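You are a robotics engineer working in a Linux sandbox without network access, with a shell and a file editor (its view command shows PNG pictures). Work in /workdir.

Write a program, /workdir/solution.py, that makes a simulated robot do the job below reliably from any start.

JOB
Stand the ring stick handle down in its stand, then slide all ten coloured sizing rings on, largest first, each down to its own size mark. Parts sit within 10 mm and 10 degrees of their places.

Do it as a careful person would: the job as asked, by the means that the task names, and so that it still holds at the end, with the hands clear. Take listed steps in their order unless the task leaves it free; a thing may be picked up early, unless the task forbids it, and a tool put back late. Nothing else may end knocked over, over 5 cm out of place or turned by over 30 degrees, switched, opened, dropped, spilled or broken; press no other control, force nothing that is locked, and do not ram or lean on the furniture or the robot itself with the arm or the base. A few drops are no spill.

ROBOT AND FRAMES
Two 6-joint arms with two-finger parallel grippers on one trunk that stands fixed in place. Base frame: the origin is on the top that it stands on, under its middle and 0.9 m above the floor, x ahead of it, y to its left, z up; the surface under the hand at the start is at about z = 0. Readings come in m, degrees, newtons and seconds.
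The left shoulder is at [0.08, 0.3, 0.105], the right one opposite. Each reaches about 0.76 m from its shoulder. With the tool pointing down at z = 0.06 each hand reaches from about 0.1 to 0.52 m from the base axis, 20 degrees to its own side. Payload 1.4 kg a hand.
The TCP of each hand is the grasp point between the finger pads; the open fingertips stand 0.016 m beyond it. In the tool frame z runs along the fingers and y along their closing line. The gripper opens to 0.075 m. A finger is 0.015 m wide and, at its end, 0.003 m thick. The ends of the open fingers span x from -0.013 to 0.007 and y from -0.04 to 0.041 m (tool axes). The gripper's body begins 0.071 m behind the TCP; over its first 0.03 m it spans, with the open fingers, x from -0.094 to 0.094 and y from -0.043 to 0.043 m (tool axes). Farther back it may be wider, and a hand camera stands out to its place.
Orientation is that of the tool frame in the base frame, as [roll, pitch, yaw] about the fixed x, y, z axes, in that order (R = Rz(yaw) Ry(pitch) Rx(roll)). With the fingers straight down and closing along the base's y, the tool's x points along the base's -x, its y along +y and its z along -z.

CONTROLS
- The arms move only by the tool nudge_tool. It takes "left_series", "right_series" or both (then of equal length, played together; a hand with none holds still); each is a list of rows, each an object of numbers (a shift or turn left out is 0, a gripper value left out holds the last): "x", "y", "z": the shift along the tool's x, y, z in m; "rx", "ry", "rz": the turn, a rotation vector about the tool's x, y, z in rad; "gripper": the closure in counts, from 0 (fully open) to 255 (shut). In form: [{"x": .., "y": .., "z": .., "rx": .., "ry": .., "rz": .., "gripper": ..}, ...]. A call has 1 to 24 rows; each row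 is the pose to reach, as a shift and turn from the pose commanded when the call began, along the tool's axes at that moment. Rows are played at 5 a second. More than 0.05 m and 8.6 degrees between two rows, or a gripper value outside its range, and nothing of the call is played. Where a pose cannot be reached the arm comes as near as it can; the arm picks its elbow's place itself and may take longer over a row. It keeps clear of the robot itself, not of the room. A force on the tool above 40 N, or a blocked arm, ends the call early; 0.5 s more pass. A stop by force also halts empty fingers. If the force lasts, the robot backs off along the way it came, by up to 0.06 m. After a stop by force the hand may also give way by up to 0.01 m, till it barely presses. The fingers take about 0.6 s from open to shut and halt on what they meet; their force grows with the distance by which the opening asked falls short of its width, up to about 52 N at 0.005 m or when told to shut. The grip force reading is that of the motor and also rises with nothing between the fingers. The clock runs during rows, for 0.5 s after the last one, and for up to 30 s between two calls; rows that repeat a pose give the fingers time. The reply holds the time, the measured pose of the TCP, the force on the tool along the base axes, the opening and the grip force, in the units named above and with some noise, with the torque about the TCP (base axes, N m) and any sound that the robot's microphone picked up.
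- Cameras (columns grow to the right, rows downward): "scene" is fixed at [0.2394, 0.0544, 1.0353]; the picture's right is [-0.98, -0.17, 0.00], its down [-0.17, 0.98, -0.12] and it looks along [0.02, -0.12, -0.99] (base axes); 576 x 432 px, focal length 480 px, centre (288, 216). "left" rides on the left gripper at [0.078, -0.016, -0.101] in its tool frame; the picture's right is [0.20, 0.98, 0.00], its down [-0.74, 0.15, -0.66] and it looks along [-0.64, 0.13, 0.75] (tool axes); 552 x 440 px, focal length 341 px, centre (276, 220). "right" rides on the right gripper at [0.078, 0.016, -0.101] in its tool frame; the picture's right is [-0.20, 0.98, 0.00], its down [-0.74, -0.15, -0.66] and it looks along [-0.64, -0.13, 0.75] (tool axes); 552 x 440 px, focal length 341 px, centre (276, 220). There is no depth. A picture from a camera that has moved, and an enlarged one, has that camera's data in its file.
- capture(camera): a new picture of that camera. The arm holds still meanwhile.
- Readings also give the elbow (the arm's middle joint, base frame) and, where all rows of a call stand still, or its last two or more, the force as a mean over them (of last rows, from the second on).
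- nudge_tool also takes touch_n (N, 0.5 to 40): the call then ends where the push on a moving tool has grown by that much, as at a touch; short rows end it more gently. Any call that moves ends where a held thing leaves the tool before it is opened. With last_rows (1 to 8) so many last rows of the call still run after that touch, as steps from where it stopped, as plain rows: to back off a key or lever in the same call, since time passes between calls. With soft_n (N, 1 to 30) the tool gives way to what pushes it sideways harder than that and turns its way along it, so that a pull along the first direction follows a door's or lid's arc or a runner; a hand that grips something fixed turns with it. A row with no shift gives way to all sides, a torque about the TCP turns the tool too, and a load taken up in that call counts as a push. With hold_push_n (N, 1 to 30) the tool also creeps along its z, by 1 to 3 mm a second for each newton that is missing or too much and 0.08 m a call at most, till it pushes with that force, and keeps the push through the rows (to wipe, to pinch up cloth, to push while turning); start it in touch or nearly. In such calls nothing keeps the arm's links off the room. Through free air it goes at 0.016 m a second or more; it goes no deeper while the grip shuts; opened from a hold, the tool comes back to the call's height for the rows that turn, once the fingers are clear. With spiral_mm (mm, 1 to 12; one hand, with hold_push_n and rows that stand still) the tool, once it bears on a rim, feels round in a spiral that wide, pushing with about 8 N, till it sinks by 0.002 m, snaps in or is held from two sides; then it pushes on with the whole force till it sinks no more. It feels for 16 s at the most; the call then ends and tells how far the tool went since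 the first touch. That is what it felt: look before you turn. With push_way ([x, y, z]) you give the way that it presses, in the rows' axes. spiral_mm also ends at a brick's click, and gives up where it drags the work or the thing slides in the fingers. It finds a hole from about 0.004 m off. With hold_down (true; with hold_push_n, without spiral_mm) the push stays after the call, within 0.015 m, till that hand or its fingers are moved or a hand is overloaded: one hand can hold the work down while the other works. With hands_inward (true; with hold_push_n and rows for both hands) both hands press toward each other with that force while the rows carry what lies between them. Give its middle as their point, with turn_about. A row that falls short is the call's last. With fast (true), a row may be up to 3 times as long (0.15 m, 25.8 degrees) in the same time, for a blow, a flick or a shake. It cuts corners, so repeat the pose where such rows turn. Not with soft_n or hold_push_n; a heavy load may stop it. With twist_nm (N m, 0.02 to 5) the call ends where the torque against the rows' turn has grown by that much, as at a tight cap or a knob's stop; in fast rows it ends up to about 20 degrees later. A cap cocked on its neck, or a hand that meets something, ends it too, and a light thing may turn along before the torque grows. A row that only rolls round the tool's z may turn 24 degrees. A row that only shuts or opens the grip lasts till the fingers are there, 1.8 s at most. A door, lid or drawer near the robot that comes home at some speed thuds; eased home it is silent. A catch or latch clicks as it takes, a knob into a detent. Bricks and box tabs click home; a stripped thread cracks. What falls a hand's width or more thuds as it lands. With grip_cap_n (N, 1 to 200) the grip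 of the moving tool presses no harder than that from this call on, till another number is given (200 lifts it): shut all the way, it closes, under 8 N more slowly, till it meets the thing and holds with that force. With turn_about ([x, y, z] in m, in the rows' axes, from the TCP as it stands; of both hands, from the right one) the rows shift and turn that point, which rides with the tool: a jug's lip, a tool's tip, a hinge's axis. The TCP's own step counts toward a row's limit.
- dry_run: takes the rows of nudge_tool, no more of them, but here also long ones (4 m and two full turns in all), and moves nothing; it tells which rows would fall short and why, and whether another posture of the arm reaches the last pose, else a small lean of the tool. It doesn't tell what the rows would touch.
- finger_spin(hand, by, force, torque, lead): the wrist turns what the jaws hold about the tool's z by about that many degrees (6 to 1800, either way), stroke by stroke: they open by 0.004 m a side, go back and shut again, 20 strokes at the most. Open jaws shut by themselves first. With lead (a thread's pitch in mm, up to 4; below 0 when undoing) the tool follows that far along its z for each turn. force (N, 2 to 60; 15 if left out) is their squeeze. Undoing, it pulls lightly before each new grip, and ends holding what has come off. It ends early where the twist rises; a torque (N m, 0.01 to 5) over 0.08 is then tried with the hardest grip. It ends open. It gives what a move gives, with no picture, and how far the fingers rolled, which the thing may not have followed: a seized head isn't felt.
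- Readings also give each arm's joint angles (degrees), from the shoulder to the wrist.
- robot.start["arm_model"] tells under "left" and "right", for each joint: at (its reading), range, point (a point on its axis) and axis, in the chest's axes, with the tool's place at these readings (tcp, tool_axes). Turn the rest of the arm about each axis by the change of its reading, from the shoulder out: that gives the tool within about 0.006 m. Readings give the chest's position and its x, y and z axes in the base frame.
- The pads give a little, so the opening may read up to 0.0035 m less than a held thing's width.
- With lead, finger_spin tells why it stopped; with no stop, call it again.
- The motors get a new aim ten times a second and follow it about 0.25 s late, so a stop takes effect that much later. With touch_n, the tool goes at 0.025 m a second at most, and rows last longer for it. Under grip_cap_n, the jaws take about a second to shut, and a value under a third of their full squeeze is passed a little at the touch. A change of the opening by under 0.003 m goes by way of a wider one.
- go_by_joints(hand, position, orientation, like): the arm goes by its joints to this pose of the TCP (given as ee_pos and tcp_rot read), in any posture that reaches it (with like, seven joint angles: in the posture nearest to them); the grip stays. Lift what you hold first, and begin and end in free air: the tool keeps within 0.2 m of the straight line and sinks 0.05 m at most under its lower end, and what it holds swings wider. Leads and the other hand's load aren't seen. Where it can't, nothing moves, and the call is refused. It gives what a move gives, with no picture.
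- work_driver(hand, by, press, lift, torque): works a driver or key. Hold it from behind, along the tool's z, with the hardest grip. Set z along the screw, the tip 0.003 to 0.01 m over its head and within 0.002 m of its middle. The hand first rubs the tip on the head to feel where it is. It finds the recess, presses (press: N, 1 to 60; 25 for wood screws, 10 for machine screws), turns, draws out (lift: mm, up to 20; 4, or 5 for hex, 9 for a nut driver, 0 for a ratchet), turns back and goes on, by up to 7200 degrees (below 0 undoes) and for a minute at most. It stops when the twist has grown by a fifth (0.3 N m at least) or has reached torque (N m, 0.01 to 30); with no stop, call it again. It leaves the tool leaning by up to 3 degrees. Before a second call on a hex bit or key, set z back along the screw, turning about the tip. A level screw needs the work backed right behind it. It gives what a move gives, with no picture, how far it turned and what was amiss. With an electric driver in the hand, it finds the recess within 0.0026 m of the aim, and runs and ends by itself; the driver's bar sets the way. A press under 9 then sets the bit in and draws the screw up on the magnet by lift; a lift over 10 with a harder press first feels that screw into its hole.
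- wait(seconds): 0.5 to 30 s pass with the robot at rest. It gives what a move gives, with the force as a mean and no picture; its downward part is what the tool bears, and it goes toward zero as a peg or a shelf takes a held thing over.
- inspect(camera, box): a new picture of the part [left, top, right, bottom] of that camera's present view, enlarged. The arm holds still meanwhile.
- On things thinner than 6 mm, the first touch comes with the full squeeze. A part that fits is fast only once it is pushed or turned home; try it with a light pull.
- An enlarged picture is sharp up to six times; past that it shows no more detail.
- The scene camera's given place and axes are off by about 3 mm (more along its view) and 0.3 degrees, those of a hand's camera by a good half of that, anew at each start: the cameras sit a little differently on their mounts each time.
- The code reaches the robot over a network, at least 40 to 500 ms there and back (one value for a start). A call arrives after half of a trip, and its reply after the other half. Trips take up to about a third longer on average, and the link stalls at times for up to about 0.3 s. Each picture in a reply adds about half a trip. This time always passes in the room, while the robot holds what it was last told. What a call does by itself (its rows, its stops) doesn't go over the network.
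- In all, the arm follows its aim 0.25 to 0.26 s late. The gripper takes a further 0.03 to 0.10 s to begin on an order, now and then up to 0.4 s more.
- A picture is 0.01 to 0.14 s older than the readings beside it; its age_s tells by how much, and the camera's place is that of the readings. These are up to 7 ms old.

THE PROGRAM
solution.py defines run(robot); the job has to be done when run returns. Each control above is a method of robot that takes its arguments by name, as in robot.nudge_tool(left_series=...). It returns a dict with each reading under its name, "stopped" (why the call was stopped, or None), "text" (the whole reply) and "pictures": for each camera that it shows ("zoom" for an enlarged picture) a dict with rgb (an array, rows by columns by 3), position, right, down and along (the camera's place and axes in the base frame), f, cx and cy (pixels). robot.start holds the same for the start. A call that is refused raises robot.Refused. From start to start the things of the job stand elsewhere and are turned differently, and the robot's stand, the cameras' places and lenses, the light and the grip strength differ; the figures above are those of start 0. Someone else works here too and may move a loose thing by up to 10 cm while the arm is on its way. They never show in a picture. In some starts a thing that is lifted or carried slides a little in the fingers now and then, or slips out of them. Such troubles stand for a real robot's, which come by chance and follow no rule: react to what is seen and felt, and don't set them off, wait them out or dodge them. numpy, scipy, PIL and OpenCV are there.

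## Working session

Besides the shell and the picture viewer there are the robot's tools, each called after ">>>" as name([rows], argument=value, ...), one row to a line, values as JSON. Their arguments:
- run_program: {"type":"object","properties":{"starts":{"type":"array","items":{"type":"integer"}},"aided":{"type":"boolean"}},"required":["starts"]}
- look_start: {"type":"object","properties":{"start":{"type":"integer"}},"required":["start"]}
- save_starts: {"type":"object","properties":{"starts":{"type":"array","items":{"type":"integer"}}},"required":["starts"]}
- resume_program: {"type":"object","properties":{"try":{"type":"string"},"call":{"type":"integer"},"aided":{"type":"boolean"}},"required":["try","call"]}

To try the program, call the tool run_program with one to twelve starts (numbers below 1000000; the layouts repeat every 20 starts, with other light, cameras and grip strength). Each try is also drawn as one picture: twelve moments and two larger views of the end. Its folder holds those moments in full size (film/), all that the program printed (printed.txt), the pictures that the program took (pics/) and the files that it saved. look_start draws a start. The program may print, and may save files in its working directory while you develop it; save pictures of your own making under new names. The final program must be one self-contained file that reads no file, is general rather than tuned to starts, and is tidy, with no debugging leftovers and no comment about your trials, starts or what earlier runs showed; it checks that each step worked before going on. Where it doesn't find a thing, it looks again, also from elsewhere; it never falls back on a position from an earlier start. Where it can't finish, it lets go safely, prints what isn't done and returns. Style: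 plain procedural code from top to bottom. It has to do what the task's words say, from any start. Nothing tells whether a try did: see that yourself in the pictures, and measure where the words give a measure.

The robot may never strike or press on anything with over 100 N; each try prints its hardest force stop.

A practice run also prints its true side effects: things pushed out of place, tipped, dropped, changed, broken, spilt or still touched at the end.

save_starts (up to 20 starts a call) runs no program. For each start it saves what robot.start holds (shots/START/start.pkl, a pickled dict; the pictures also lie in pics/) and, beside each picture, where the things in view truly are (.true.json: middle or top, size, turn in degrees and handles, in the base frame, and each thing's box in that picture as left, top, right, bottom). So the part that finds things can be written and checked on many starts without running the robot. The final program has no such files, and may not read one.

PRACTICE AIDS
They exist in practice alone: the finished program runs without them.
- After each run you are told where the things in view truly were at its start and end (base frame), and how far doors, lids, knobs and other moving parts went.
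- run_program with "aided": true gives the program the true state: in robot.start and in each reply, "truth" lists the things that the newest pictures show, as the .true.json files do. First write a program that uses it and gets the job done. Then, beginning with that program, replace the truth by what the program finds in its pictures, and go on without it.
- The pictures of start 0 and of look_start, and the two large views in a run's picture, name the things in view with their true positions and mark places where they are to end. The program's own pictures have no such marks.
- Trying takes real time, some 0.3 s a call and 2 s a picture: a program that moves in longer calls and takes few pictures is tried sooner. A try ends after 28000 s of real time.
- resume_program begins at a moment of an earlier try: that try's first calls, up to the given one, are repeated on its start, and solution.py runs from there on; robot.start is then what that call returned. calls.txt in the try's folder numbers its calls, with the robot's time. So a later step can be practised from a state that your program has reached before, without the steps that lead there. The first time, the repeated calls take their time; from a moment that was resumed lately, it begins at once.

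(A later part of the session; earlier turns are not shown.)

```bash
cd /workdir && ls && wc -l src/*.py && cat build.sh && cat src/p1_base.py
```

```text
b1.py
brief.sh
build.sh
cal.pkl
cal0.py
cal1.py
cal2.py
cal3.py
cal4.py
cal5.py
dbg.py
dev.py
e1.py
e2.py
e2e.py
e3.py
e3_0.pk
e3_1.pk
e3b.py
e4.py
e5.py
e6.py
e7.py
e8.py
e9.py
ed.py
g1.py
g2.py
h1.py
h10.py
h2.py
h2b.py
h3.py
h4.py
h5.py
h6.py
h7.py
h8.py
h8r.py
h9.py
h9r.py
hh.py
kin.py
kin0.py
l1.txt
l2.txt
lab.py
lib.py
lib020.py
lib_old.py
mkres.py
mont.py
o1
o2
off.py
pics
pl.py
reg.py
ringmaps.pk
runs
shots
solution.py
src
src_018
src_020
start0
t.py
tipmaps.pk
und.py
vis0.py
  255 src/p1_base.py
  499 src/p2_vision.py
  255 src/p3_motion.py
  241 src/p4_look.py
   95 src/p4b_bench.py
  190 src/p5_stick.py
  281 src/p6_rings.py
   27 src/p7_job.py
 1843 total
cd /workdir; cat src/p*.py > lib.py
"""Stand the ring stick in its stand and slide the ten sizing rings on, largest first."""
import sys  # DEBUG
import warnings
from copy import copy
from functools import partial
from itertools import product
from operator import itemgetter
from types import SimpleNamespace

import cv2
import numpy as np
from scipy.ndimage import map_coordinates
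from scipy.optimize import least_squares
from scipy.spatial import cKDTree
from scipy.spatial.transform import Rotation

UP = np.array([0.0, 0.0, 1.0])
P=dict(chroma=2,g=1,floor=.02,stray=.025,wwhite=1,wsteel=1,wcol=.5,base=.8,turn=.002,len=1)  # DEBUG

# The colour key on the size boards: ring colour -> ring size, largest first.
SIZES = {"blue": 13, "orange": 12, "green": 11, "pink": 10, "black": 9,
         "red": 8, "white": 7, "purple": 6, "yellow": 5, "teal": 4}
# Hue, spread of hue, and the saturations over which a pixel comes to count as that colour.
HUES = {"blue": (226, 16, 0.2, 0.45), "orange": (22, 8, 0.58, 0.72), "green": (118, 28, 0.2, 0.4),
        "pink": (345, 17, 0.15, 0.3), "red": (2, 10, 0.5, 0.68), "purple": (276, 22, 0.2, 0.45),
        "yellow": (48, 6, 0.6, 0.74), "teal": (176, 18, 0.25, 0.45)}
# A thing seen from above counts as found from the first score on, and is beyond doubt from the second.
FOUND, SURE = 0.25, 0.36
# So many points of an outline are judged together as one stretch of edge.
STRETCH = 8
RING_HALF = 0.004
RING_WALL = 0.0018
BOARD_TOP = 0.006
BOARD_LABELS = (("black", "blue", "purple", "green", "teal"), ("white", "orange", "yellow", "red", "pink"))
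STICK_LENGTH = 0.29
TIP_RADIUS = 0.00568
TAPER = 0.03
STICK_WEIGHT = 3.5
STICK_BALANCE = 0.178
STICK_OPENING = 0.042
COLLAR = 0.22
HANDLE_RADIUS = 0.0125
HOLE_RADIUS = 0.0145
NECK_RADIUS = 0.021
STAND_TOP = 0.06
STAND_RADIUS = 0.045
HOLE_DEPTH = 0.048
TIP_HEIGHT = STAND_TOP - HOLE_DEPTH + STICK_LENGTH
BENCH = (0.05, 0.75, -0.85, 0.85)


# ---------------------------------------------------------------- geometry

def unit(v):
    return v / np.linalg.norm(v, axis=-1, keepdims=True)


def ramp(x, low, high):
    return np.clip((x - low) / (high - low), 0, 1)


def rot(axis, degrees):
    c, s = np.cos(np.radians(degrees)), np.sin(np.radians(degrees))
    if axis == "x":
        return np.array([[1, 0, 0], [0, c, -s], [0, s, c]])
    if axis == "y":
        return np.array([[c, 0, s], [0, 1, 0], [-s, 0, c]])
    return np.array([[c, -s, 0], [s, c, 0], [0, 0, 1]])


def turn(vector):
    return cv2.Rodrigues(np.asarray(vector, float))[0]


def angle_between(a, b):
    return np.degrees(np.arccos(np.clip(unit(a) @ unit(b), -1, 1)))


def onto(start, end):
    """The least turn that takes one direction into another."""
    return Rotation.align_vectors(end, start)[0].as_matrix()


def across(axis):
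    """Two unit vectors at right angles to the axis and to each other."""
    first = unit(np.cross(axis, np.eye(3)[np.argmin(abs(axis))]))
    return first, np.cross(axis, first)


def circle(axis, count=48):
    first, second = across(axis)
    angles = np.linspace(0, 2 * np.pi, count, endpoint=False)[:, None]
    return np.cos(angles) * first + np.sin(angles) * second


def inner_radius(name):
    return (11.63 + 0.8128 * SIZES[name]) / 2000


def outer_radius(name):
    return inner_radius(name) + RING_WALL


def stick_radius(from_tip):
    return np.minimum(TIP_RADIUS + TAPER * from_tip, HANDLE_RADIUS)


def mark_depth(name):
    """Distance from the stick's tip to this ring's size mark."""
    return (inner_radius(name) - TIP_RADIUS) / TAPER


def tip_over(stand):
    return stand + (TIP_HEIGHT - STAND_TOP) * UP


def gap_to_segment(points, start, end):
    share = np.clip((points - start) @ (end - start) / ((end - start) @ (end - start)), 0, 1)
    return np.linalg.norm(points - start - share[..., None] * (end - start), axis=-1)


# ---------------------------------------------------------------- the arms

DOWN = np.diag([-1.0, 1.0, -1.0])
LIMITS = np.array([[-148, 173], [-88, 118], [16, 175], [-88, 88], [10, 170], [-118, 118]], float)
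UPPER_ARM = 0.264
FOREARM = np.array([0.245, 0.0, 0.06])
WRIST_LINK = 0.074
WRIST = np.array([-0.044, 0.0, -0.1663])
# For each joint in degrees: how far it trails its command and its play; for each N m of load, how much
# farther it trails, the give of its motor, which the readings show, and of its gear, which they don't.
FRICTION = np.array([0.5, 0.3, 0.25, 0.8, 0.8, 0.85])
PLAY = np.array([0.1, 0.0, 0.0, 0.0, 0.0, 0.0])
DRAG = np.array([0.0, 0.137, 0.137, 0.12, 0.12, 0.12])
SOFTNESS = np.array([0.72, 0.72, 0.72, 5.7, 5.7, 5.7])
FLEX = np.array([0.0, 0.05, 0.15, 0.24, 1.2, 0.5])
SHOULDER, ELBOW = 1, 2
PARKED = np.array([-85.0, -25, 95, 80, 90, 0])
HOME = np.array([0.0, 25, 75, 80, 90, 0])
OPENING = 0.075
PAD_CORNER = np.array([0.0065, 0.0, 0.016])
# Balls that cover the gripper's body: x, y and z in the tool frame, and the radius.
BODY_BALLS = np.array([[x, y, -0.074, 0.025] for x in (-0.078, -0.044, -0.01) for y in (-0.026, 0.026)])
FINGER_BALLS = np.array([[0, 0.003, 0.008, 0.008], [-0.007, 0.006, -0.01, 0.014], [-0.014, 0.01, -0.035, 0.021],
                         [-0.045, 0.01, -0.05, 0.016]])


def make_arm(hand, side):
    along = unit(np.array([-0.6428, 0.1333 * side, 0.7544]))
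    right = unit(np.cross(along, UP))
    return SimpleNamespace(hand=hand, side=side, root=np.array([0.06, 0.3 * side, 0.105]),
                           base=np.eye(3), offsets=np.zeros(6), flex=FLEX, slack=np.zeros(6),
                           trim=np.zeros((2, 6)), urge=np.zeros((2, 6)), weight=0.0,
                           mount=np.array([0.0778, -0.0161 * side, -0.1012]),
                           lens=np.column_stack([right, np.cross(along, right), along]),
                           reading=np.zeros(6), command=np.zeros(6), width=OPENING, load=np.zeros((0, 4)))


def links(arm, q):
    """Shoulder, elbow, both wrist points, the TCP and the tool's axes for six joint angles."""
    axes = arm.base @ rot("z", -arm.side * q[0])
    shoulder = arm.root + 0.02 * axes[:, 0]
    axes = axes @ rot("y", q[1])
    elbow = shoulder + UPPER_ARM * axes[:, 2]
    axes = axes @ rot("y", q[2] - 90)
    knuckle = elbow + axes @ FOREARM
    axes = axes @ rot("y", q[3] - 90)
    wrist = knuckle - WRIST_LINK * axes[:, 2]
    axes = axes @ rot("x", arm.side * (q[4] - 90)) @ rot("z", arm.side * q[5]) @ DOWN
    return shoulder, elbow, knuckle, wrist, wrist - axes @ WRIST, axes


def forward(arm, q):
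    return links(arm, q)[4:]


def inverse(arm, tcp, axes):
    """Joint angles for a pose of the tool with the elbow up, or None where it is too far."""
    wrist = (tcp + axes @ WRIST - arm.root) @ arm.base
    yaw = np.degrees(np.arctan2(wrist[1], wrist[0]))
    m = rot("z", -yaw) @ arm.base.T @ axes @ DOWN
    pitch = np.arctan2(m[0, 2], m[2, 2])
    swing = -np.degrees(np.arcsin(np.clip(m[1, 2], -1, 1)))
    roll = np.degrees(np.arctan2(m[1, 0], m[1, 1]))
    out = np.hypot(wrist[0], wrist[1]) - 0.02 + WRIST_LINK * np.sin(pitch)
    rise = wrist[2] + WRIST_LINK * np.cos(pitch)
    fore = np.hypot(FOREARM[0], FOREARM[2])
    cosine = (out ** 2 + rise ** 2 - UPPER_ARM ** 2 - fore ** 2) / (2 * UPPER_ARM * fore)
    if abs(cosine) > 1:
        return None
    bend = np.arccos(cosine)
    shoulder = np.degrees(np.arctan2(out, rise) - np.arctan2(fore * np.sin(bend), UPPER_ARM + fore * cosine))
    elbow = np.degrees(bend + np.arctan2(FOREARM[2], FOREARM[0]))
    return np.array([-arm.side * yaw, shoulder, elbow, np.degrees(pitch) + 180 - shoulder - elbow,
                     90 + arm.side * swing, arm.side * roll])


def joint_margin(q):
    """Degrees to the nearest joint limit, or to where the wrist comes over the arm's own foot."""
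    if q is None:
        return -99.0
    upper, fore, hand = np.radians(np.cumsum(q[1:4]))
    out = UPPER_ARM * np.sin(upper) + FOREARM[0] * np.sin(fore) - FOREARM[2] * np.cos(fore) + WRIST_LINK * np.sin(hand)
    return min((q - LIMITS[:, 0]).min(), (LIMITS[:, 1] - q).min(), 400 * (out - 0.03))


def leaning(heading, tilt):
    """Tool axes with the fingers swung forward from straight down; they close level."""
    return rot("z", heading) @ rot("y", -tilt) @ DOWN


def bearing_from(arm, point):
    d = point - arm.root
    return np.degrees(np.arctan2(d[1], d[0]))


def weight_torque(arm, q, own=1.0):
    """About how hard the weight of the arm and of what it holds turns each joint, in N m."""
    shoulder, elbow, knuckle, wrist, tcp, axes = links(arm, q)
    pitch = arm.base @ rot("z", -arm.side * q[0])[:, 1]
    swing = arm.side * axes @ DOWN @ rot("z", -arm.side * q[5])[:, 0]
    hinges = np.array([UP, pitch, pitch, pitch, swing, -arm.side * axes[:, 2]])
    middles = np.array([(shoulder + elbow) / 2, (elbow + knuckle) / 2, wrist, wrist + 0.06 * axes[:, 2], tcp])
    borne = np.triu(np.ones((5, 5)))[[0, 0, 1, 2, 3, 3]] * [11.8 * own, 8.8 * own, 8.0 * own, 5.9 * own, arm.weight]
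    moments = borne @ middles - borne.sum(1)[:, None] * [shoulder, shoulder, elbow, knuckle, wrist, wrist]
    return moments[:, 0] * hinges[:, 1] - moments[:, 1] * hinges[:, 0]


def friction(arm, q):
    return FRICTION + DRAG * abs(weight_torque(arm, q))


def angles(arm):
    """Where the joints truly stand, going by the motors' readings and the arm's calibration."""
    q = arm.reading + arm.offsets + arm.slack
    return q + arm.flex * weight_torque(arm, q)


def camera_pose(arm, q):
    tcp, axes = forward(arm, q)
    right, down, along = (axes @ arm.lens).T
    return {"position": tcp + axes @ arm.mount, "right": right, "down": down, "along": along}


def arm_balls(arm, q):
    """Centres and radii of balls that cover an arm from its elbow on, and what it holds."""
    _, elbow, knuckle, wrist, tcp, axes = links(arm, q)
    crook = elbow + rot("z", -arm.side * q[0]) @ rot("y", q[1] + q[2] - 90) @ [0.06, 0, 0.06]
    finger = FINGER_BALLS + [0, arm.width / 2, 0, 0]
    camera = [[0.089, -0.018 * arm.side, -0.111, 0.018], [0.045, -0.01 * arm.side, -0.115, 0.02]]
    tool = np.vstack([BODY_BALLS, finger, finger * [1, -1, 1, 1], camera, arm.load])
    limbs = np.vstack([elbow, np.linspace(crook, knuckle, 5), wrist, wrist + 0.045 * axes[:, 2]])
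    return np.vstack([tcp + tool[:, :3] @ axes.T, limbs]), np.concatenate([tool[:, 3], [0.048] * len(limbs)])
```

```bash
cd /workdir && cat src/p3_motion.py
```

```text
# ---------------------------------------------------------------- moving

def take_readings(job, reply):
    """Note both arms' readings; the finer one of the TCP makes up for the rounding of the joints'."""
    for arm in job.arms:
        plain = make_arm(arm.hand, arm.side)
        reading = np.array(reply[arm.hand + "_joint angles"], float)[[0, 1, 3, 4, 5, 6]]
        rest = reply[arm.hand + "_ee_pos"] - forward(plain, reading)[0]
        reading += np.clip(np.linalg.pinv(levers(plain, reading, np.zeros(3))) @ rest, -0.06, 0.06)
        arm.slack = np.clip(arm.slack + arm.reading - reading, -PLAY, PLAY)
        arm.reading, arm.width = reading, reply[arm.hand + "_width"]


def anchor(job, arm):
    """Command the pose that the arm is in, so that the rows to come start from a known one."""
    arm.command = arm.reading
    tcp, axes = forward(make_arm(arm.hand, arm.side), arm.reading)
    with warnings.catch_warnings():
        warnings.simplefilter("ignore")
        orientation = Rotation.from_matrix(axes).as_euler("xyz", degrees=True)
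    try:
        take_readings(job, job.robot.go_by_joints(hand=arm.hand, position=tcp.tolist(), orientation=orientation.tolist(),
                                                  like=np.insert(arm.reading, 2, 0).tolist()))
    except job.robot.Refused as refusal:
        print(f"The {arm.hand} arm goes on from its readings: {refusal}")


def play(job, arm, commands, pace=1.0):
    """Lead the motors through these angles; returns why the move was stopped, or None."""
    poses = [forward(arm, arm.command)]
    for start, end in zip([arm.command, *commands], commands):
        for count in range(1, 400):
            steps = [forward(arm, q) for q in np.linspace(start, end, count + 1)]
            if all(np.linalg.norm(a[0] - b[0]) < 0.045 * pace
                   and np.trace(a[1].T @ b[1]) > 1 + 2 * np.cos(0.14 * pace) for a, b in zip(steps, steps[1:])):
                break
        poses += steps[1:]
    arm.command = commands[-1]
    for part in np.array_split(np.arange(1, len(poses)), (len(poses) + 22) // 24):
        origin, frame = poses[part[0] - 1]
        rows = [[*(tcp - origin) @ frame, *Rotation.from_matrix(frame.T @ axes).as_rotvec()]
                for tcp, axes in poses[part[0]:part[-1] + 1]]
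        series = [dict(zip(("x", "y", "z", "rx", "ry", "rz"), map(float, row))) for row in rows]
        reply = job.robot.nudge_tool(**{arm.hand + "_series": series})
        take_readings(job, reply)
        if reply["stopped"]:
            break
    if reply["stopped"] or abs(arm.reading - arm.command).max() > 12:
        anchor(job, arm)
        return reply["stopped"] or "the arm did not follow"
    return None


def command_for(arm, q):
    return q - arm.offsets - arm.flex * weight_torque(arm, q) - SOFTNESS * weight_torque(arm, q, own=0.0)


def follow(job, arm, path, pace=1.0, free=True):
    """Take the joints along a path, leading each by as much as its friction holds it back.

    A move through free air also shows how well that lead fits. Returns whether the move ran to its end.
    """
    if any(q is None for q in path):
        return False
    start = angles(arm)
    stretch = [start, *path][-2] - path[-1]
    easing = [path[-1] + stretch * left / abs(stretch).max() for left in (6, 3.5, 2, 1, 0.4)
              if left < 0.8 * abs(stretch).max()]
    commands, last, way = [], start, np.zeros(6)
    for q in [*path[:-1], *easing, path[-1]]:
        moving = abs(q - last) > 0.08
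        way, last = np.where(moving, np.sign(q - last), way), np.where(moving, q, last)
        lead = way * (PLAY + friction(arm, q)) + np.sum(arm.trim * [1 - way, 1 + way], 0) / 2
        commands.append(command_for(arm, q) + lead)
    at_rest = command_for(arm, path[-1]) + arm.trim.mean(0)
    arm.urge = np.zeros((2, 6))
    if play(job, arm, commands + [commands[-1]] * 3 + [at_rest], pace):
        return False
    if free:
        short = 0.3 * (path[-1] - angles(arm)) * (abs(path[-1] - start) > 0.5)
        arm.trim = np.clip(arm.trim + np.array([way < 0, way > 0]) * short, -0.7, 0.7)
    return True


def relax(job, arm):
    """Stop pressing on what the tool touches."""
    play(job, arm, [arm.reading] * 2)


def set_fingers(job, arm, width, force=200):
    row = {"gripper": float(np.clip(255 * (1 - width / OPENING), 0, 255))}
    take_readings(job, job.robot.nudge_tool(**{arm.hand + "_series": [row] * 4}, grip_cap_n=force))


def straight(arm, q, tcp, axes, step=0.01):
    """Joint angles along the straight line from a posture to a pose, or None where it leaves the arm's reach."""
    start, first = forward(arm, q)
    swing = Rotation.from_matrix(axes @ first.T).as_rotvec()
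    count = int(max(np.linalg.norm(tcp - start), 0.15 * np.linalg.norm(swing)) / step) + 1
    path = [inverse(arm, start + share * (tcp - start), turn(share * swing) @ first)
            for share in np.linspace(0, 1, count + 1)[1:]]
    return path if min(map(joint_margin, path)) > 0 else None


def tool_point(arm, q, point):
    tcp, axes = forward(arm, q)
    return tcp + axes @ point


def height_of(arm, point):
    return tool_point(arm, angles(arm), point)[2]


def levers(arm, q, point):
    """How far a point of the tool moves for a degree of each joint; one column for each joint."""
    return 10 * np.column_stack([tool_point(arm, q + 0.1 * step, point) - tool_point(arm, q, point)
                                 for step in np.eye(6)])


def swung(arm, q, point, height, joint):
    """The posture in which a point of the tool has come to a height by the turn of one joint alone."""
    q = q.copy()
    for _ in range(3):
        q[joint] += (height - tool_point(arm, q, point)[2]) / levers(arm, q, point)[2, joint]
    return q


def swing(job, arm, point, height, joint, pace, free=True):
    return follow(job, arm, [swung(arm, angles(arm), point, height, joint)], pace, free)


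def tap(job, arm, change):
    """Move joints by parts of a degree, with a push too short to let them run on; learn how hard it must be."""
    change = np.clip(change, -0.7, 0.7) * (abs(change) > 0.05)
    before, way, ways = arm.reading, np.sign(change), np.array([change < 0, change > 0])
    at_rest = before - SOFTNESS * weight_torque(arm, angles(arm), own=0.0) + arm.trim.mean(0)
    push = 1.3 * way * friction(arm, before) + 2.5 * change + np.sum(arm.urge * ways, 0)
    play(job, arm, [at_rest, at_rest + push, at_rest])
    moved = arm.reading - before
    print('         tap',change.round(2),push.round(2),moved.round(2))  # DEBUG
    arm.urge = np.clip(arm.urge + ways * (1.5 * (change - moved) + 0.2 * way * (moved * way < 0.04)), -2.5, 2.5)


def line_up(job, arm, point, target, joint, tolerance):
    """Trim the posture till a swing of one joint will land a point of the tool on the target.

    Joints with friction start and stop at odd moments, so only one of them makes the last stretch.
    Returns whether the posture was good as it stood.
    """
    misses=[]  # DEBUG
    for trims in range(12):
        landed = swung(arm, angles(arm), point, target[2], joint)
        miss = target - tool_point(arm, landed, point)
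        misses.append(np.linalg.norm(miss))  # DEBUG
        if np.linalg.norm(miss) < (0.6 * tolerance if trims else tolerance):
            break
        far = np.linalg.norm(miss) > 0.003
        ease = np.array([1, 1, 1, 0.3, 0.3, 0.1] if far else [0.15, 0, 0, 1, 1, 0.7])
        ease[joint] = 30
        change = ease * (np.linalg.pinv(levers(arm, landed, point) * ease) @ miss)
        if height_of(arm, point) < target[2] + 0.003:
            swing(job, arm, point, target[2] + 0.011, joint, 0.3)
        elif far:
            follow(job, arm, [angles(arm) + change / max(abs(change).max() / 6, 1)])
        else:
            tap(job, arm, change * (np.arange(6) != joint))
    print('      line_up',np.round(np.array(misses)*1e3,1))  # DEBUG
    return trims == 0


def other_arm(job, arm):
    return job.arms[arm.hand == "left"]


def clearance(job, arm, q, stick=True):
    """The arm's least distance from the tall things about it, and its least height over the bench."""
    centres, radii = arm_balls(arm, q)
    other = other_arm(job, arm)
    posts = [(np.zeros(3), UP, 0.045), (*links(other, other.reading)[:2], 0.06)]
    posts += [(each.root - 0.1 * UP, each.root, 0.055) for each in job.arms]
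    if job.stand is not None:
        foot = job.stand - STAND_TOP * UP
        posts += [(foot, foot + 0.045 * UP, 0.025), (foot - 0.03 * UP, foot - 0.02 * UP, 0.055)]
    if job.tip is not None and stick:
        posts.append((job.stand, job.tip - 0.01 * UP, 0.014))
    others, sizes = arm_balls(other, other.reading)
    gaps = [gap_to_segment(centres, start, end) - radius for start, end, radius in posts]
    gaps.append((np.linalg.norm(centres[:, None] - others, axis=2) - sizes).min(1) - 0.02)
    return (np.min(gaps, 0) - radii).min(), (centres[:, 2] - radii).min()


def route(job, arm, start, goal):
    """Postures that lead from one to another clear of everything, or None."""
    need = np.min([clearance(job, arm, start), clearance(job, arm, goal), (0.035, 0.055)], 0) - 0.004

    def free(a, b):
        between = np.linspace(a, b, int(abs(b - a).max() / 3) + 3)[1:-1]
        return all(joint_margin(q) > 0 and (clearance(job, arm, q) >= need).all() for q in job.chance.permutation(between))

    options = [[goal]]
    for tucked in ([-25, 110, 70], [-25, 95, 80], [-42, 112, 80], [-15, 55, 85]):
        first, last = (np.concatenate([end[:1], tucked, end[4:]]) for end in (start, goal))
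        options += [[first, goal], [last, goal], [(first + last) / 2, goal], [first, last, goal]]
    for spread in np.linspace(5, 40, 150):
        options.append([*(np.linspace(start, goal, 4)[1:3] + job.chance.normal(0, spread, 6)), goal])
    for path in sorted(options, key=lambda p: np.linalg.norm(np.diff([start, *p], axis=0), axis=1).sum()):
        if all(joint_margin(q) > 3 for q in path[:-1]) and all(free(a, b) for a, b in zip([start, *path], path)):
            return path
    return None


def travel(job, arm, goal, pace=1.0):
    """Take the arm to a posture through free air; returns whether it got there."""
    path = route(job, arm, angles(arm), goal) if joint_margin(goal) > 0 else None
    if path is None: print('   no route',arm.hand,angles(arm).round(),goal)  # DEBUG
    return path is not None and follow(job, arm, path, pace) and abs(angles(arm) - goal).max() < 5


def park(job):
    """Take both arms out of the scene camera's view and clear of the work."""
    for arm in job.arms * 2:
        if abs(angles(arm) - PARKED).max() > 5:
            travel(job, arm, PARKED)
    return all(abs(angles(arm) - PARKED).max() < 5 for arm in job.arms)


def hold_point(axes, height):
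    """The point between the pads that is this high over the ground on which the leaning fingers stand."""
    steep = ramp(-axes[2, 0], 0.35, 0.0)
    return PAD_CORNER * [1 - steep, 1, 1] + height * axes[2]


def touch_down(job, arm, point, height):
    """Lower a point between the pads to a height, so that the fingertips stand on the ground."""
    swing(job, arm, point, height - 0.004, SHOULDER, 0.3, free=False)
    relax(job, arm)


def let_go(job, arm, width):
    arm.weight, arm.load = 0.0, np.zeros((0, 4))
    relax(job, arm)
    set_fingers(job, arm, width)


def back_away(job, arm, distance):
    """Draw the open hand level away from the stick."""
    tcp, axes = forward(arm, angles(arm))
    back = -unit(axes[:, 2] * [1, 1, 0])
    for share in (1, 0.75, 0.5, 0.3):
        path = straight(arm, angles(arm), tcp + share * distance * back, axes)
        if path is not None:
            return follow(job, arm, path, 0.5)
    return False
```

```bash
cd /workdir && cat src/p6_rings.py
```

```text
# ---------------------------------------------------------------- the rings

PICK_TILT = 45
SLIDE_TILT = 65
HOVER = 0.015
CARRY_GRIP = 15
SLIDE_GRIP = 3


def crowding(job, arm, q, name):
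    """How deep the hand, with a margin, would reach into the low things on the bench other than this ring."""
    centres, radii = arm_balls(arm, q)
    low = centres[:, 2] - 1.4 * radii
    centres, radii, low = centres[low < 0.04] * [1, 1, 0], radii[low < 0.04], low[low < 0.04]
    things = [(beyond_boards(job.boards, centres), BOARD_TOP), (job.clutter.query(centres)[0], 0.04)]
    things += [(np.linalg.norm((centres - ring)[:, :2], axis=1) - outer_radius(other), ring[2] + RING_HALF)
               for other, ring in job.rings.items() if other != name]
    return max(np.minimum(1.4 * radii - gaps, top - low).max(initial=0) for gaps, top in things)


def threading_posture(job, grip, tilt, depth, back=0.0):
    """The posture that has the held ring this far down the stick, or the hand drawn back from there."""
    bearing = bearing_from(grip.arm, job.tip)
    axes = leaning(bearing, tilt)
    return inverse(grip.arm, job.tip - rot("z", bearing) @ [back, 0, depth] - axes @ grip.hold, axes)


def threading_tilt(job, grip):
    """How far off level the held ring is at best over the stick's tip, and the hand's tilt for that."""
    tilts = [tilt for tilt in range(39, SLIDE_TILT, 2) if joint_margin(threading_posture(job, grip, tilt, -0.024)) > 4]
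    return min([(angle_between(leaning(0, tilt) @ grip.axis, UP), tilt) for tilt in tilts], default=(90, SLIDE_TILT))


def bench_postures(job, grip, place):
    """The postures that have this grip's ring at a place on the bench, each with a cost."""
    arm, options = copy(grip.arm), []
    arm.width = grip.opening
    for aside in range(-90, 91, 10):
        axes = leaning(bearing_from(arm, place) + aside, grip.tilt)
        q = inverse(arm, place - axes @ grip.hold, axes)
        if joint_margin(q) > 3:
            postures = q, swung(arm, q, grip.hold, place[2] + 0.03, SHOULDER)
            room, gap = min(map(joint_margin, postures)), min(clearance(job, arm, each)[0] for each in postures)
            if room > 3 and gap > 0.003:
                options.append((0.3 * abs(aside) + max(15 - room, 0) + 1000 * max(0.025 - gap, 0)
                                + 8000 * crowding(job, arm, q, grip.name), postures[1]))
    return options


def ring_plans(job, name, place):
    """Ways to take a ring, the best first: their cost, the grip and the posture over the ring.

    A hand that takes the ring with its fingers leaning forward can hold it level over the stick's tip.
    Any other grip only serves to move the ring to a better place.
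    """
    plans = []
    for arm in job.arms:
        for tilt in (PICK_TILT, 40, 25, 10):
            axes = leaning(0, tilt)
            grip = SimpleNamespace(arm=arm, name=name, tilt=tilt, hold=hold_point(axes, RING_HALF), axis=axes[2],
                                   opening=2 * outer_radius(name) + 0.015)
            askew, grip.lean = threading_tilt(job, grip)
            extra = 2.5 * askew if askew < 15 else 100
            plans += [(cost + extra, grip, q) for cost, q in bench_postures(job, grip, place)]
    return sorted(plans, key=itemgetter(0))


def holding(grip):
    return abs(grip.arm.width + 0.001 - 2 * outer_radius(grip.name)) < 0.003


def reach_for_ring(job, name):
    """Bring an open hand over a ring; returns the grip that it is to take, or None."""
    for cost, grip, q in ring_plans(job, name, job.rings[name])[:20]:
        print('==',name,job.robot.n,grip.arm.hand,grip.tilt,round(cost),q.round(),threading_tilt(job,grip)[1])  # DEBUG
        set_fingers(job, grip.arm, grip.opening)
        if travel(job, grip.arm, q):
            return grip
    return None


def take_ring(job, grip):
    """From over a ring, check that it is still there, take it and lift it."""
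    arm, name, place = grip.arm, grip.name, job.rings[grip.name]
    pic = look(job, arm, place, 0.06)
    axes = [UP]
    if 0.001 < place[2] - RING_HALF < BOARD_TOP - 0.0001:
        axes += [unit(UP + slope * way) for slope in (0.25, 0.5) for way in circle(UP, 12)]
    centre, axis, score = fit_outline(pic, partial(ring_lines, name=name), place, axes, 0.01, wall=name)
    keep(job,'hover',pic,name=name,ring=place,fit=(centre,axis),hand=arm.hand);print('   hover',job.robot.n,round(score,2),((centre-place)*1e3).round(1),angle_between(axis,UP).round(),'paint',paint_share(pic,name,centre,axis).round(2))  # DEBUG
    if score < 0.52 or paint_share(pic, name, centre, axis) < 0.12:
        return False
    centre = halfway_in_depth(pic, centre, place)
    line_up(job, arm, grip.hold, centre, SHOULDER, 0.0016)
    touch_down(job, arm, grip.hold, centre[2])
    tcp, tool = forward(arm, angles(arm))
    print('   touch',((centre-tcp-tool@grip.hold)@rot('z',np.degrees(np.arctan2(tool[1,2],tool[0,2])))*1e3).round(1))  # DEBUG
    grip.lay_flat = angle_between(axis, UP) < 12
    grip.axis = (UP if grip.lay_flat else axis) @ tool
    grip.hold = grip.hold + ((centre - tcp - tool @ grip.hold) * [1, 1, 0]) @ tool * [1, 0, 1]
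    set_fingers(job, arm, 0, CARRY_GRIP)
    print('   width',round(arm.width-2*outer_radius(name),4))  # DEBUG
    if not holding(grip):
        set_fingers(job, arm, grip.opening)
    arm.load = np.array([[*grip.hold, outer_radius(name)]])
    swing(job, arm, grip.hold, place[2] + 0.03, SHOULDER, 0.4)
    return holding(grip)


def sight_held_ring(pic, grip):
    """Find how the ring sits between the pads, which is mostly as it was taken; returns its middle, axis and a score."""
    tcp, axes = forward(grip.arm, angles(grip.arm))
    expected, fits = tcp + axes @ (grip.hold * [1, 0, 1]), []
    for turned in (0, -12, 12, -24, 24):
        leans = [axes @ rot("y", turned + pitch) @ grip.axis for pitch in (-4, 0, 4)]
        centre, axis, score = fit_outline(pic, partial(ring_lines, name=grip.name), expected, leans, (0.003, 0.007),
                                          0.04, grip.name)
        merit = score + 0.5 * paint_share(pic, grip.name, centre, axis) + 0.08 * (turned == 0)
        fits.append((merit, halfway_in_depth(pic, centre, expected), axis, score))
        if fits[0][3] > 0.62:
            break
    _,centre,axis,score=max(fits, key=itemgetter(0));print('   held',round(score,2),(((centre-tcp)@axes-grip.hold)*1e3).round(1),angle_between(axis,axes@grip.axis).round(1),'paint',paint_share(pic,grip.name,centre,axis).round(2))  # DEBUG
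    return max(fits, key=itemgetter(0))[1:]


def sight_tip(job, grip):
    """Measure the held ring against the stick's tip with both hands' cameras; returns whether all is seen and agrees."""
    arm, name, expected = grip.arm, grip.name, tip_over(job.stand)
    tcp, axes = forward(arm, angles(arm))
    between = (expected + tcp + axes @ grip.hold) / 2 - 0.004 * UP
    own, side = (look(job, each, between, 0.06) for each in (arm, other_arm(job, arm)))
    ring, axis, ring_score = sight_held_ring(own, grip)
    tip, _, tip_score = fit_outline(own, tip_lines, expected, [UP], 0.011, 0.01, "steel")
    tip_aside, _, tip_aside_score = fit_outline(side, tip_lines, expected, [UP], 0.011, 0.01, "steel")
    tip, tip_aside = crossing(own, tip, side, tip_aside), crossing(side, tip_aside, own, tip)
    ring_aside, _, ring_aside_score = fit_outline(side, partial(gripped_ring_lines, name=name), ring + tip_aside - tip,
                                                  [axis], 0.011, 0.01, name if name in HUES else None)
    ring, ring_aside = crossing(own, ring, side, ring_aside), crossing(side, ring_aside, own, ring)
    discord = (tip_aside - ring_aside) - (tip - ring)
    keep(job,'own',own,name=grip.name,hand=arm.hand,grip=copy(grip),ring=(ring,axis),fit=tip);keep(job,'side',side,name=grip.name,ring=(ring_aside,axis),fit=tip_aside);print('   sight',job.robot.n,np.round([ring_score,tip_score,ring_aside_score,tip_aside_score],2),((ring-tip-discord/2)*1e3).round(1),'true',rel(grip.name),'tip',((tip-expected)*1e3).round(1),'discord',round(discord[2]*1e3,1))  # DEBUG
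    if min(ring_score, tip_score, ring_aside_score, tip_aside_score) < 0.46 or np.linalg.norm(discord) > 0.007:
        return False
    grip.hold, grip.axis, job.tip = (ring - tcp) @ axes, axis @ axes, tip + discord / 2
    return True


def aim_ring(job, grip):
    """Line the held ring up with the tip; returns whether a last look finds it so."""
    leeway = inner_radius(grip.name) - TIP_RADIUS
    for share in (0.33, 0.33, 0.4, 0.5, 0.65):
        if not (holding(grip) and sight_tip(job, grip)):
            break
        if line_up(job, grip.arm, grip.hold - RING_HALF * grip.axis, job.tip, ELBOW, share * leeway):
            return True
    return False


def thread_ring(job, grip):
    """Bring the held ring over the stick's tip and a little way down it."""
    arm = grip.arm
    askew, tilt = threading_tilt(job, grip)
    approaches = [threading_posture(job, grip, tilt, -0.024, back) for back in (0.04, 0.02, 0)]
    if askew > 18 or not any(holding(grip) and travel(job, arm, q, 0.7) for q in approaches):
        return False
    aimed = False
    for _ in range(8):
        askew, grip.lean = threading_tilt(job, grip)
        if askew > 22 or not holding(grip):
            break
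        postures = [sliding_posture(job, grip, depth) for depth in np.linspace(-HOVER, mark_depth(grip.name), 4)]
        if not aimed and not watch(job, arm, postures, job.tip):
            break
        follow(job, arm, [sliding_posture(job, grip, -0.022), postures[0]], 0.3)
        aimed = aim_ring(job, grip)
        if aimed:
            swing(job, arm, grip.hold, job.tip[2] - 0.01, ELBOW, 0.08, free=False)
            print('   on',((tool_point(arm,angles(arm),grip.hold)-job.tip)*1e3).round(1))  # DEBUG
            if height_of(arm, grip.hold) < job.tip[2] - 0.003:
                return holding(grip)
        swing(job, arm, grip.hold, job.tip[2] + 0.022, ELBOW, 0.2, free=False)
    back_away(job, arm, 0.05)
    return False


def sliding_posture(job, grip, depth, back=0.0):
    """The posture this far down the stick: lower down, the hand lies flatter so that the stick passes its body."""
    mark = mark_depth(grip.name)
    flattest = max(grip.lean, np.interp(mark, (0.06, 0.095), (PICK_TILT, SLIDE_TILT)))
    return threading_posture(job, grip, np.interp(depth, (0.015, min(mark, 0.08)), (grip.lean, flattest)), depth, back)


def slide_ring(job, grip, depth, force):
    """Lead the ring down the stick to a depth with a light grip, then let go and draw back."""
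    arm = grip.arm
    set_fingers(job, arm, 0, force)
    depths = np.linspace(job.tip[2] - height_of(arm, grip.hold), depth, 16)[1:]
    follow(job, arm, [sliding_posture(job, grip, each) for each in depths], 0.25, free=False)
    print('   low',((tool_point(arm,angles(arm),grip.hold)-job.tip+mark_depth(grip.name)*UP)*1e3).round(1),round(mark_depth(grip.name)*1e3,1),arm.width)  # DEBUG
    let_go(job, arm, 0.05)
    back_away(job, arm, 0.05)


def height_over_mark(job, arm, name):
    """How far over its mark the middle of a ring sits on the stick, or None where this hand doesn't see it there."""
    mark = job.tip - mark_depth(name) * UP
    if np.linalg.norm(forward(arm, angles(arm))[0] - mark) > 0.12:
        return None
    pic = look(job, arm, mark + 0.02 * UP, 0.09)
    found = []
    for lift in np.arange(-0.002, 0.06, 0.008):
        centre, axis, score = fit_outline(pic, partial(worn_ring_lines, name=name), mark + lift * UP, [UP], 0.006, wall=name)
        paint = paint_share(pic, name, centre, axis)
        # Bare steel passes for white, so that ring has to be told by its outline.
        if (score > 0.54 and paint > 0.2) or (paint > 0.5 and name != "white"):
            on_stick = on_plane(pic, project(pic, centre), mark, (mark - pic["position"]) * [1, 1, 0])
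            found.append((score + 0.7 * paint, on_stick[2] - mark[2]))
    keep(job,'seat',pic,name=name);print('   seat',np.round(max(found,default=(0,0))[0],2),np.round([max(found,default=(0,0))[1]*1e3],1),rel(name),len(found))  # DEBUG
    return max(found)[1] if found else None


def seat_ring(job, grip):
    """Look for the ring on the stick and push it down again while it hangs high.

    Returns how far over its mark it ends, or None where it isn't on the stick.
    """
    arm, mark = grip.arm, mark_depth(grip.name)
    for pushes in range(4):
        height = height_over_mark(job, arm, grip.name)
        for rise in (0.015, 0.04, 0.065):
            if height is None and travel(job, arm, sliding_posture(job, grip, mark - rise, 0.05)):
                height = height_over_mark(job, arm, grip.name)
        if height is None or height < RING_HALF + 0.004 or pushes == 3:
            break
        follow(job, arm, [sliding_posture(job, grip, mark - height, back) for back in (0.04, 0.02, 0)], 0.3)
        slide_ring(job, grip, mark + 0.004, SLIDE_GRIP * (pushes + 2))
    return height


def set_ring_down(job, grip):
    """Lay the held ring flat on the bench, where a hand can take it well; returns whether it got there."""
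    arm, name = grip.arm, grip.name
    grip.tilt = np.clip(np.degrees(np.arctan2(-grip.axis[0], -grip.axis[2])), 0, PICK_TILT)
    for limit, spot in product((25, 60, np.inf), free_spots(job, job.rings.pop(name), RING_HALF)):
        if not holding(grip):
            break
        cost, q = min(bench_postures(job, grip, spot), key=itemgetter(0), default=(np.inf, None))
        if cost < limit and any(plan[0] < limit for plan in ring_plans(job, name, spot)) and travel(job, arm, q, 0.7):
            job.rings[name] = spot
            print('   set down',spot,cost)  # DEBUG
            touch_down(job, arm, grip.hold, RING_HALF)
            let_go(job, arm, grip.opening)
            follow(job, arm, [q], 0.4)
            return True
    return False


def place_ring(job, name):
    """Get one ring onto the stick and down to its mark."""
    for _ in range(10):
        grip = reach_for_ring(job, name) if park(job) and locate_tip(job) and locate_ring(job, name) else None
        if grip is None:
            break
        if not take_ring(job, grip):
            let_go(job, grip.arm, grip.opening)
            continue
        if grip.lay_flat and thread_ring(job, grip):
            # The ring's own weight takes it the last bit and settles it level, where the fingers would cock it.
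            slide_ring(job, grip, mark_depth(name) - RING_HALF - 0.005, SLIDE_GRIP)
        elif set_ring_down(job, grip):
            continue
        elif holding(grip):
            break
        else:
            let_go(job, grip.arm, 0.05)
        height = seat_ring(job, grip)
        if height is not None:
            job.rings.pop(name, None)
            return height < RING_HALF + 0.009
    return False
```

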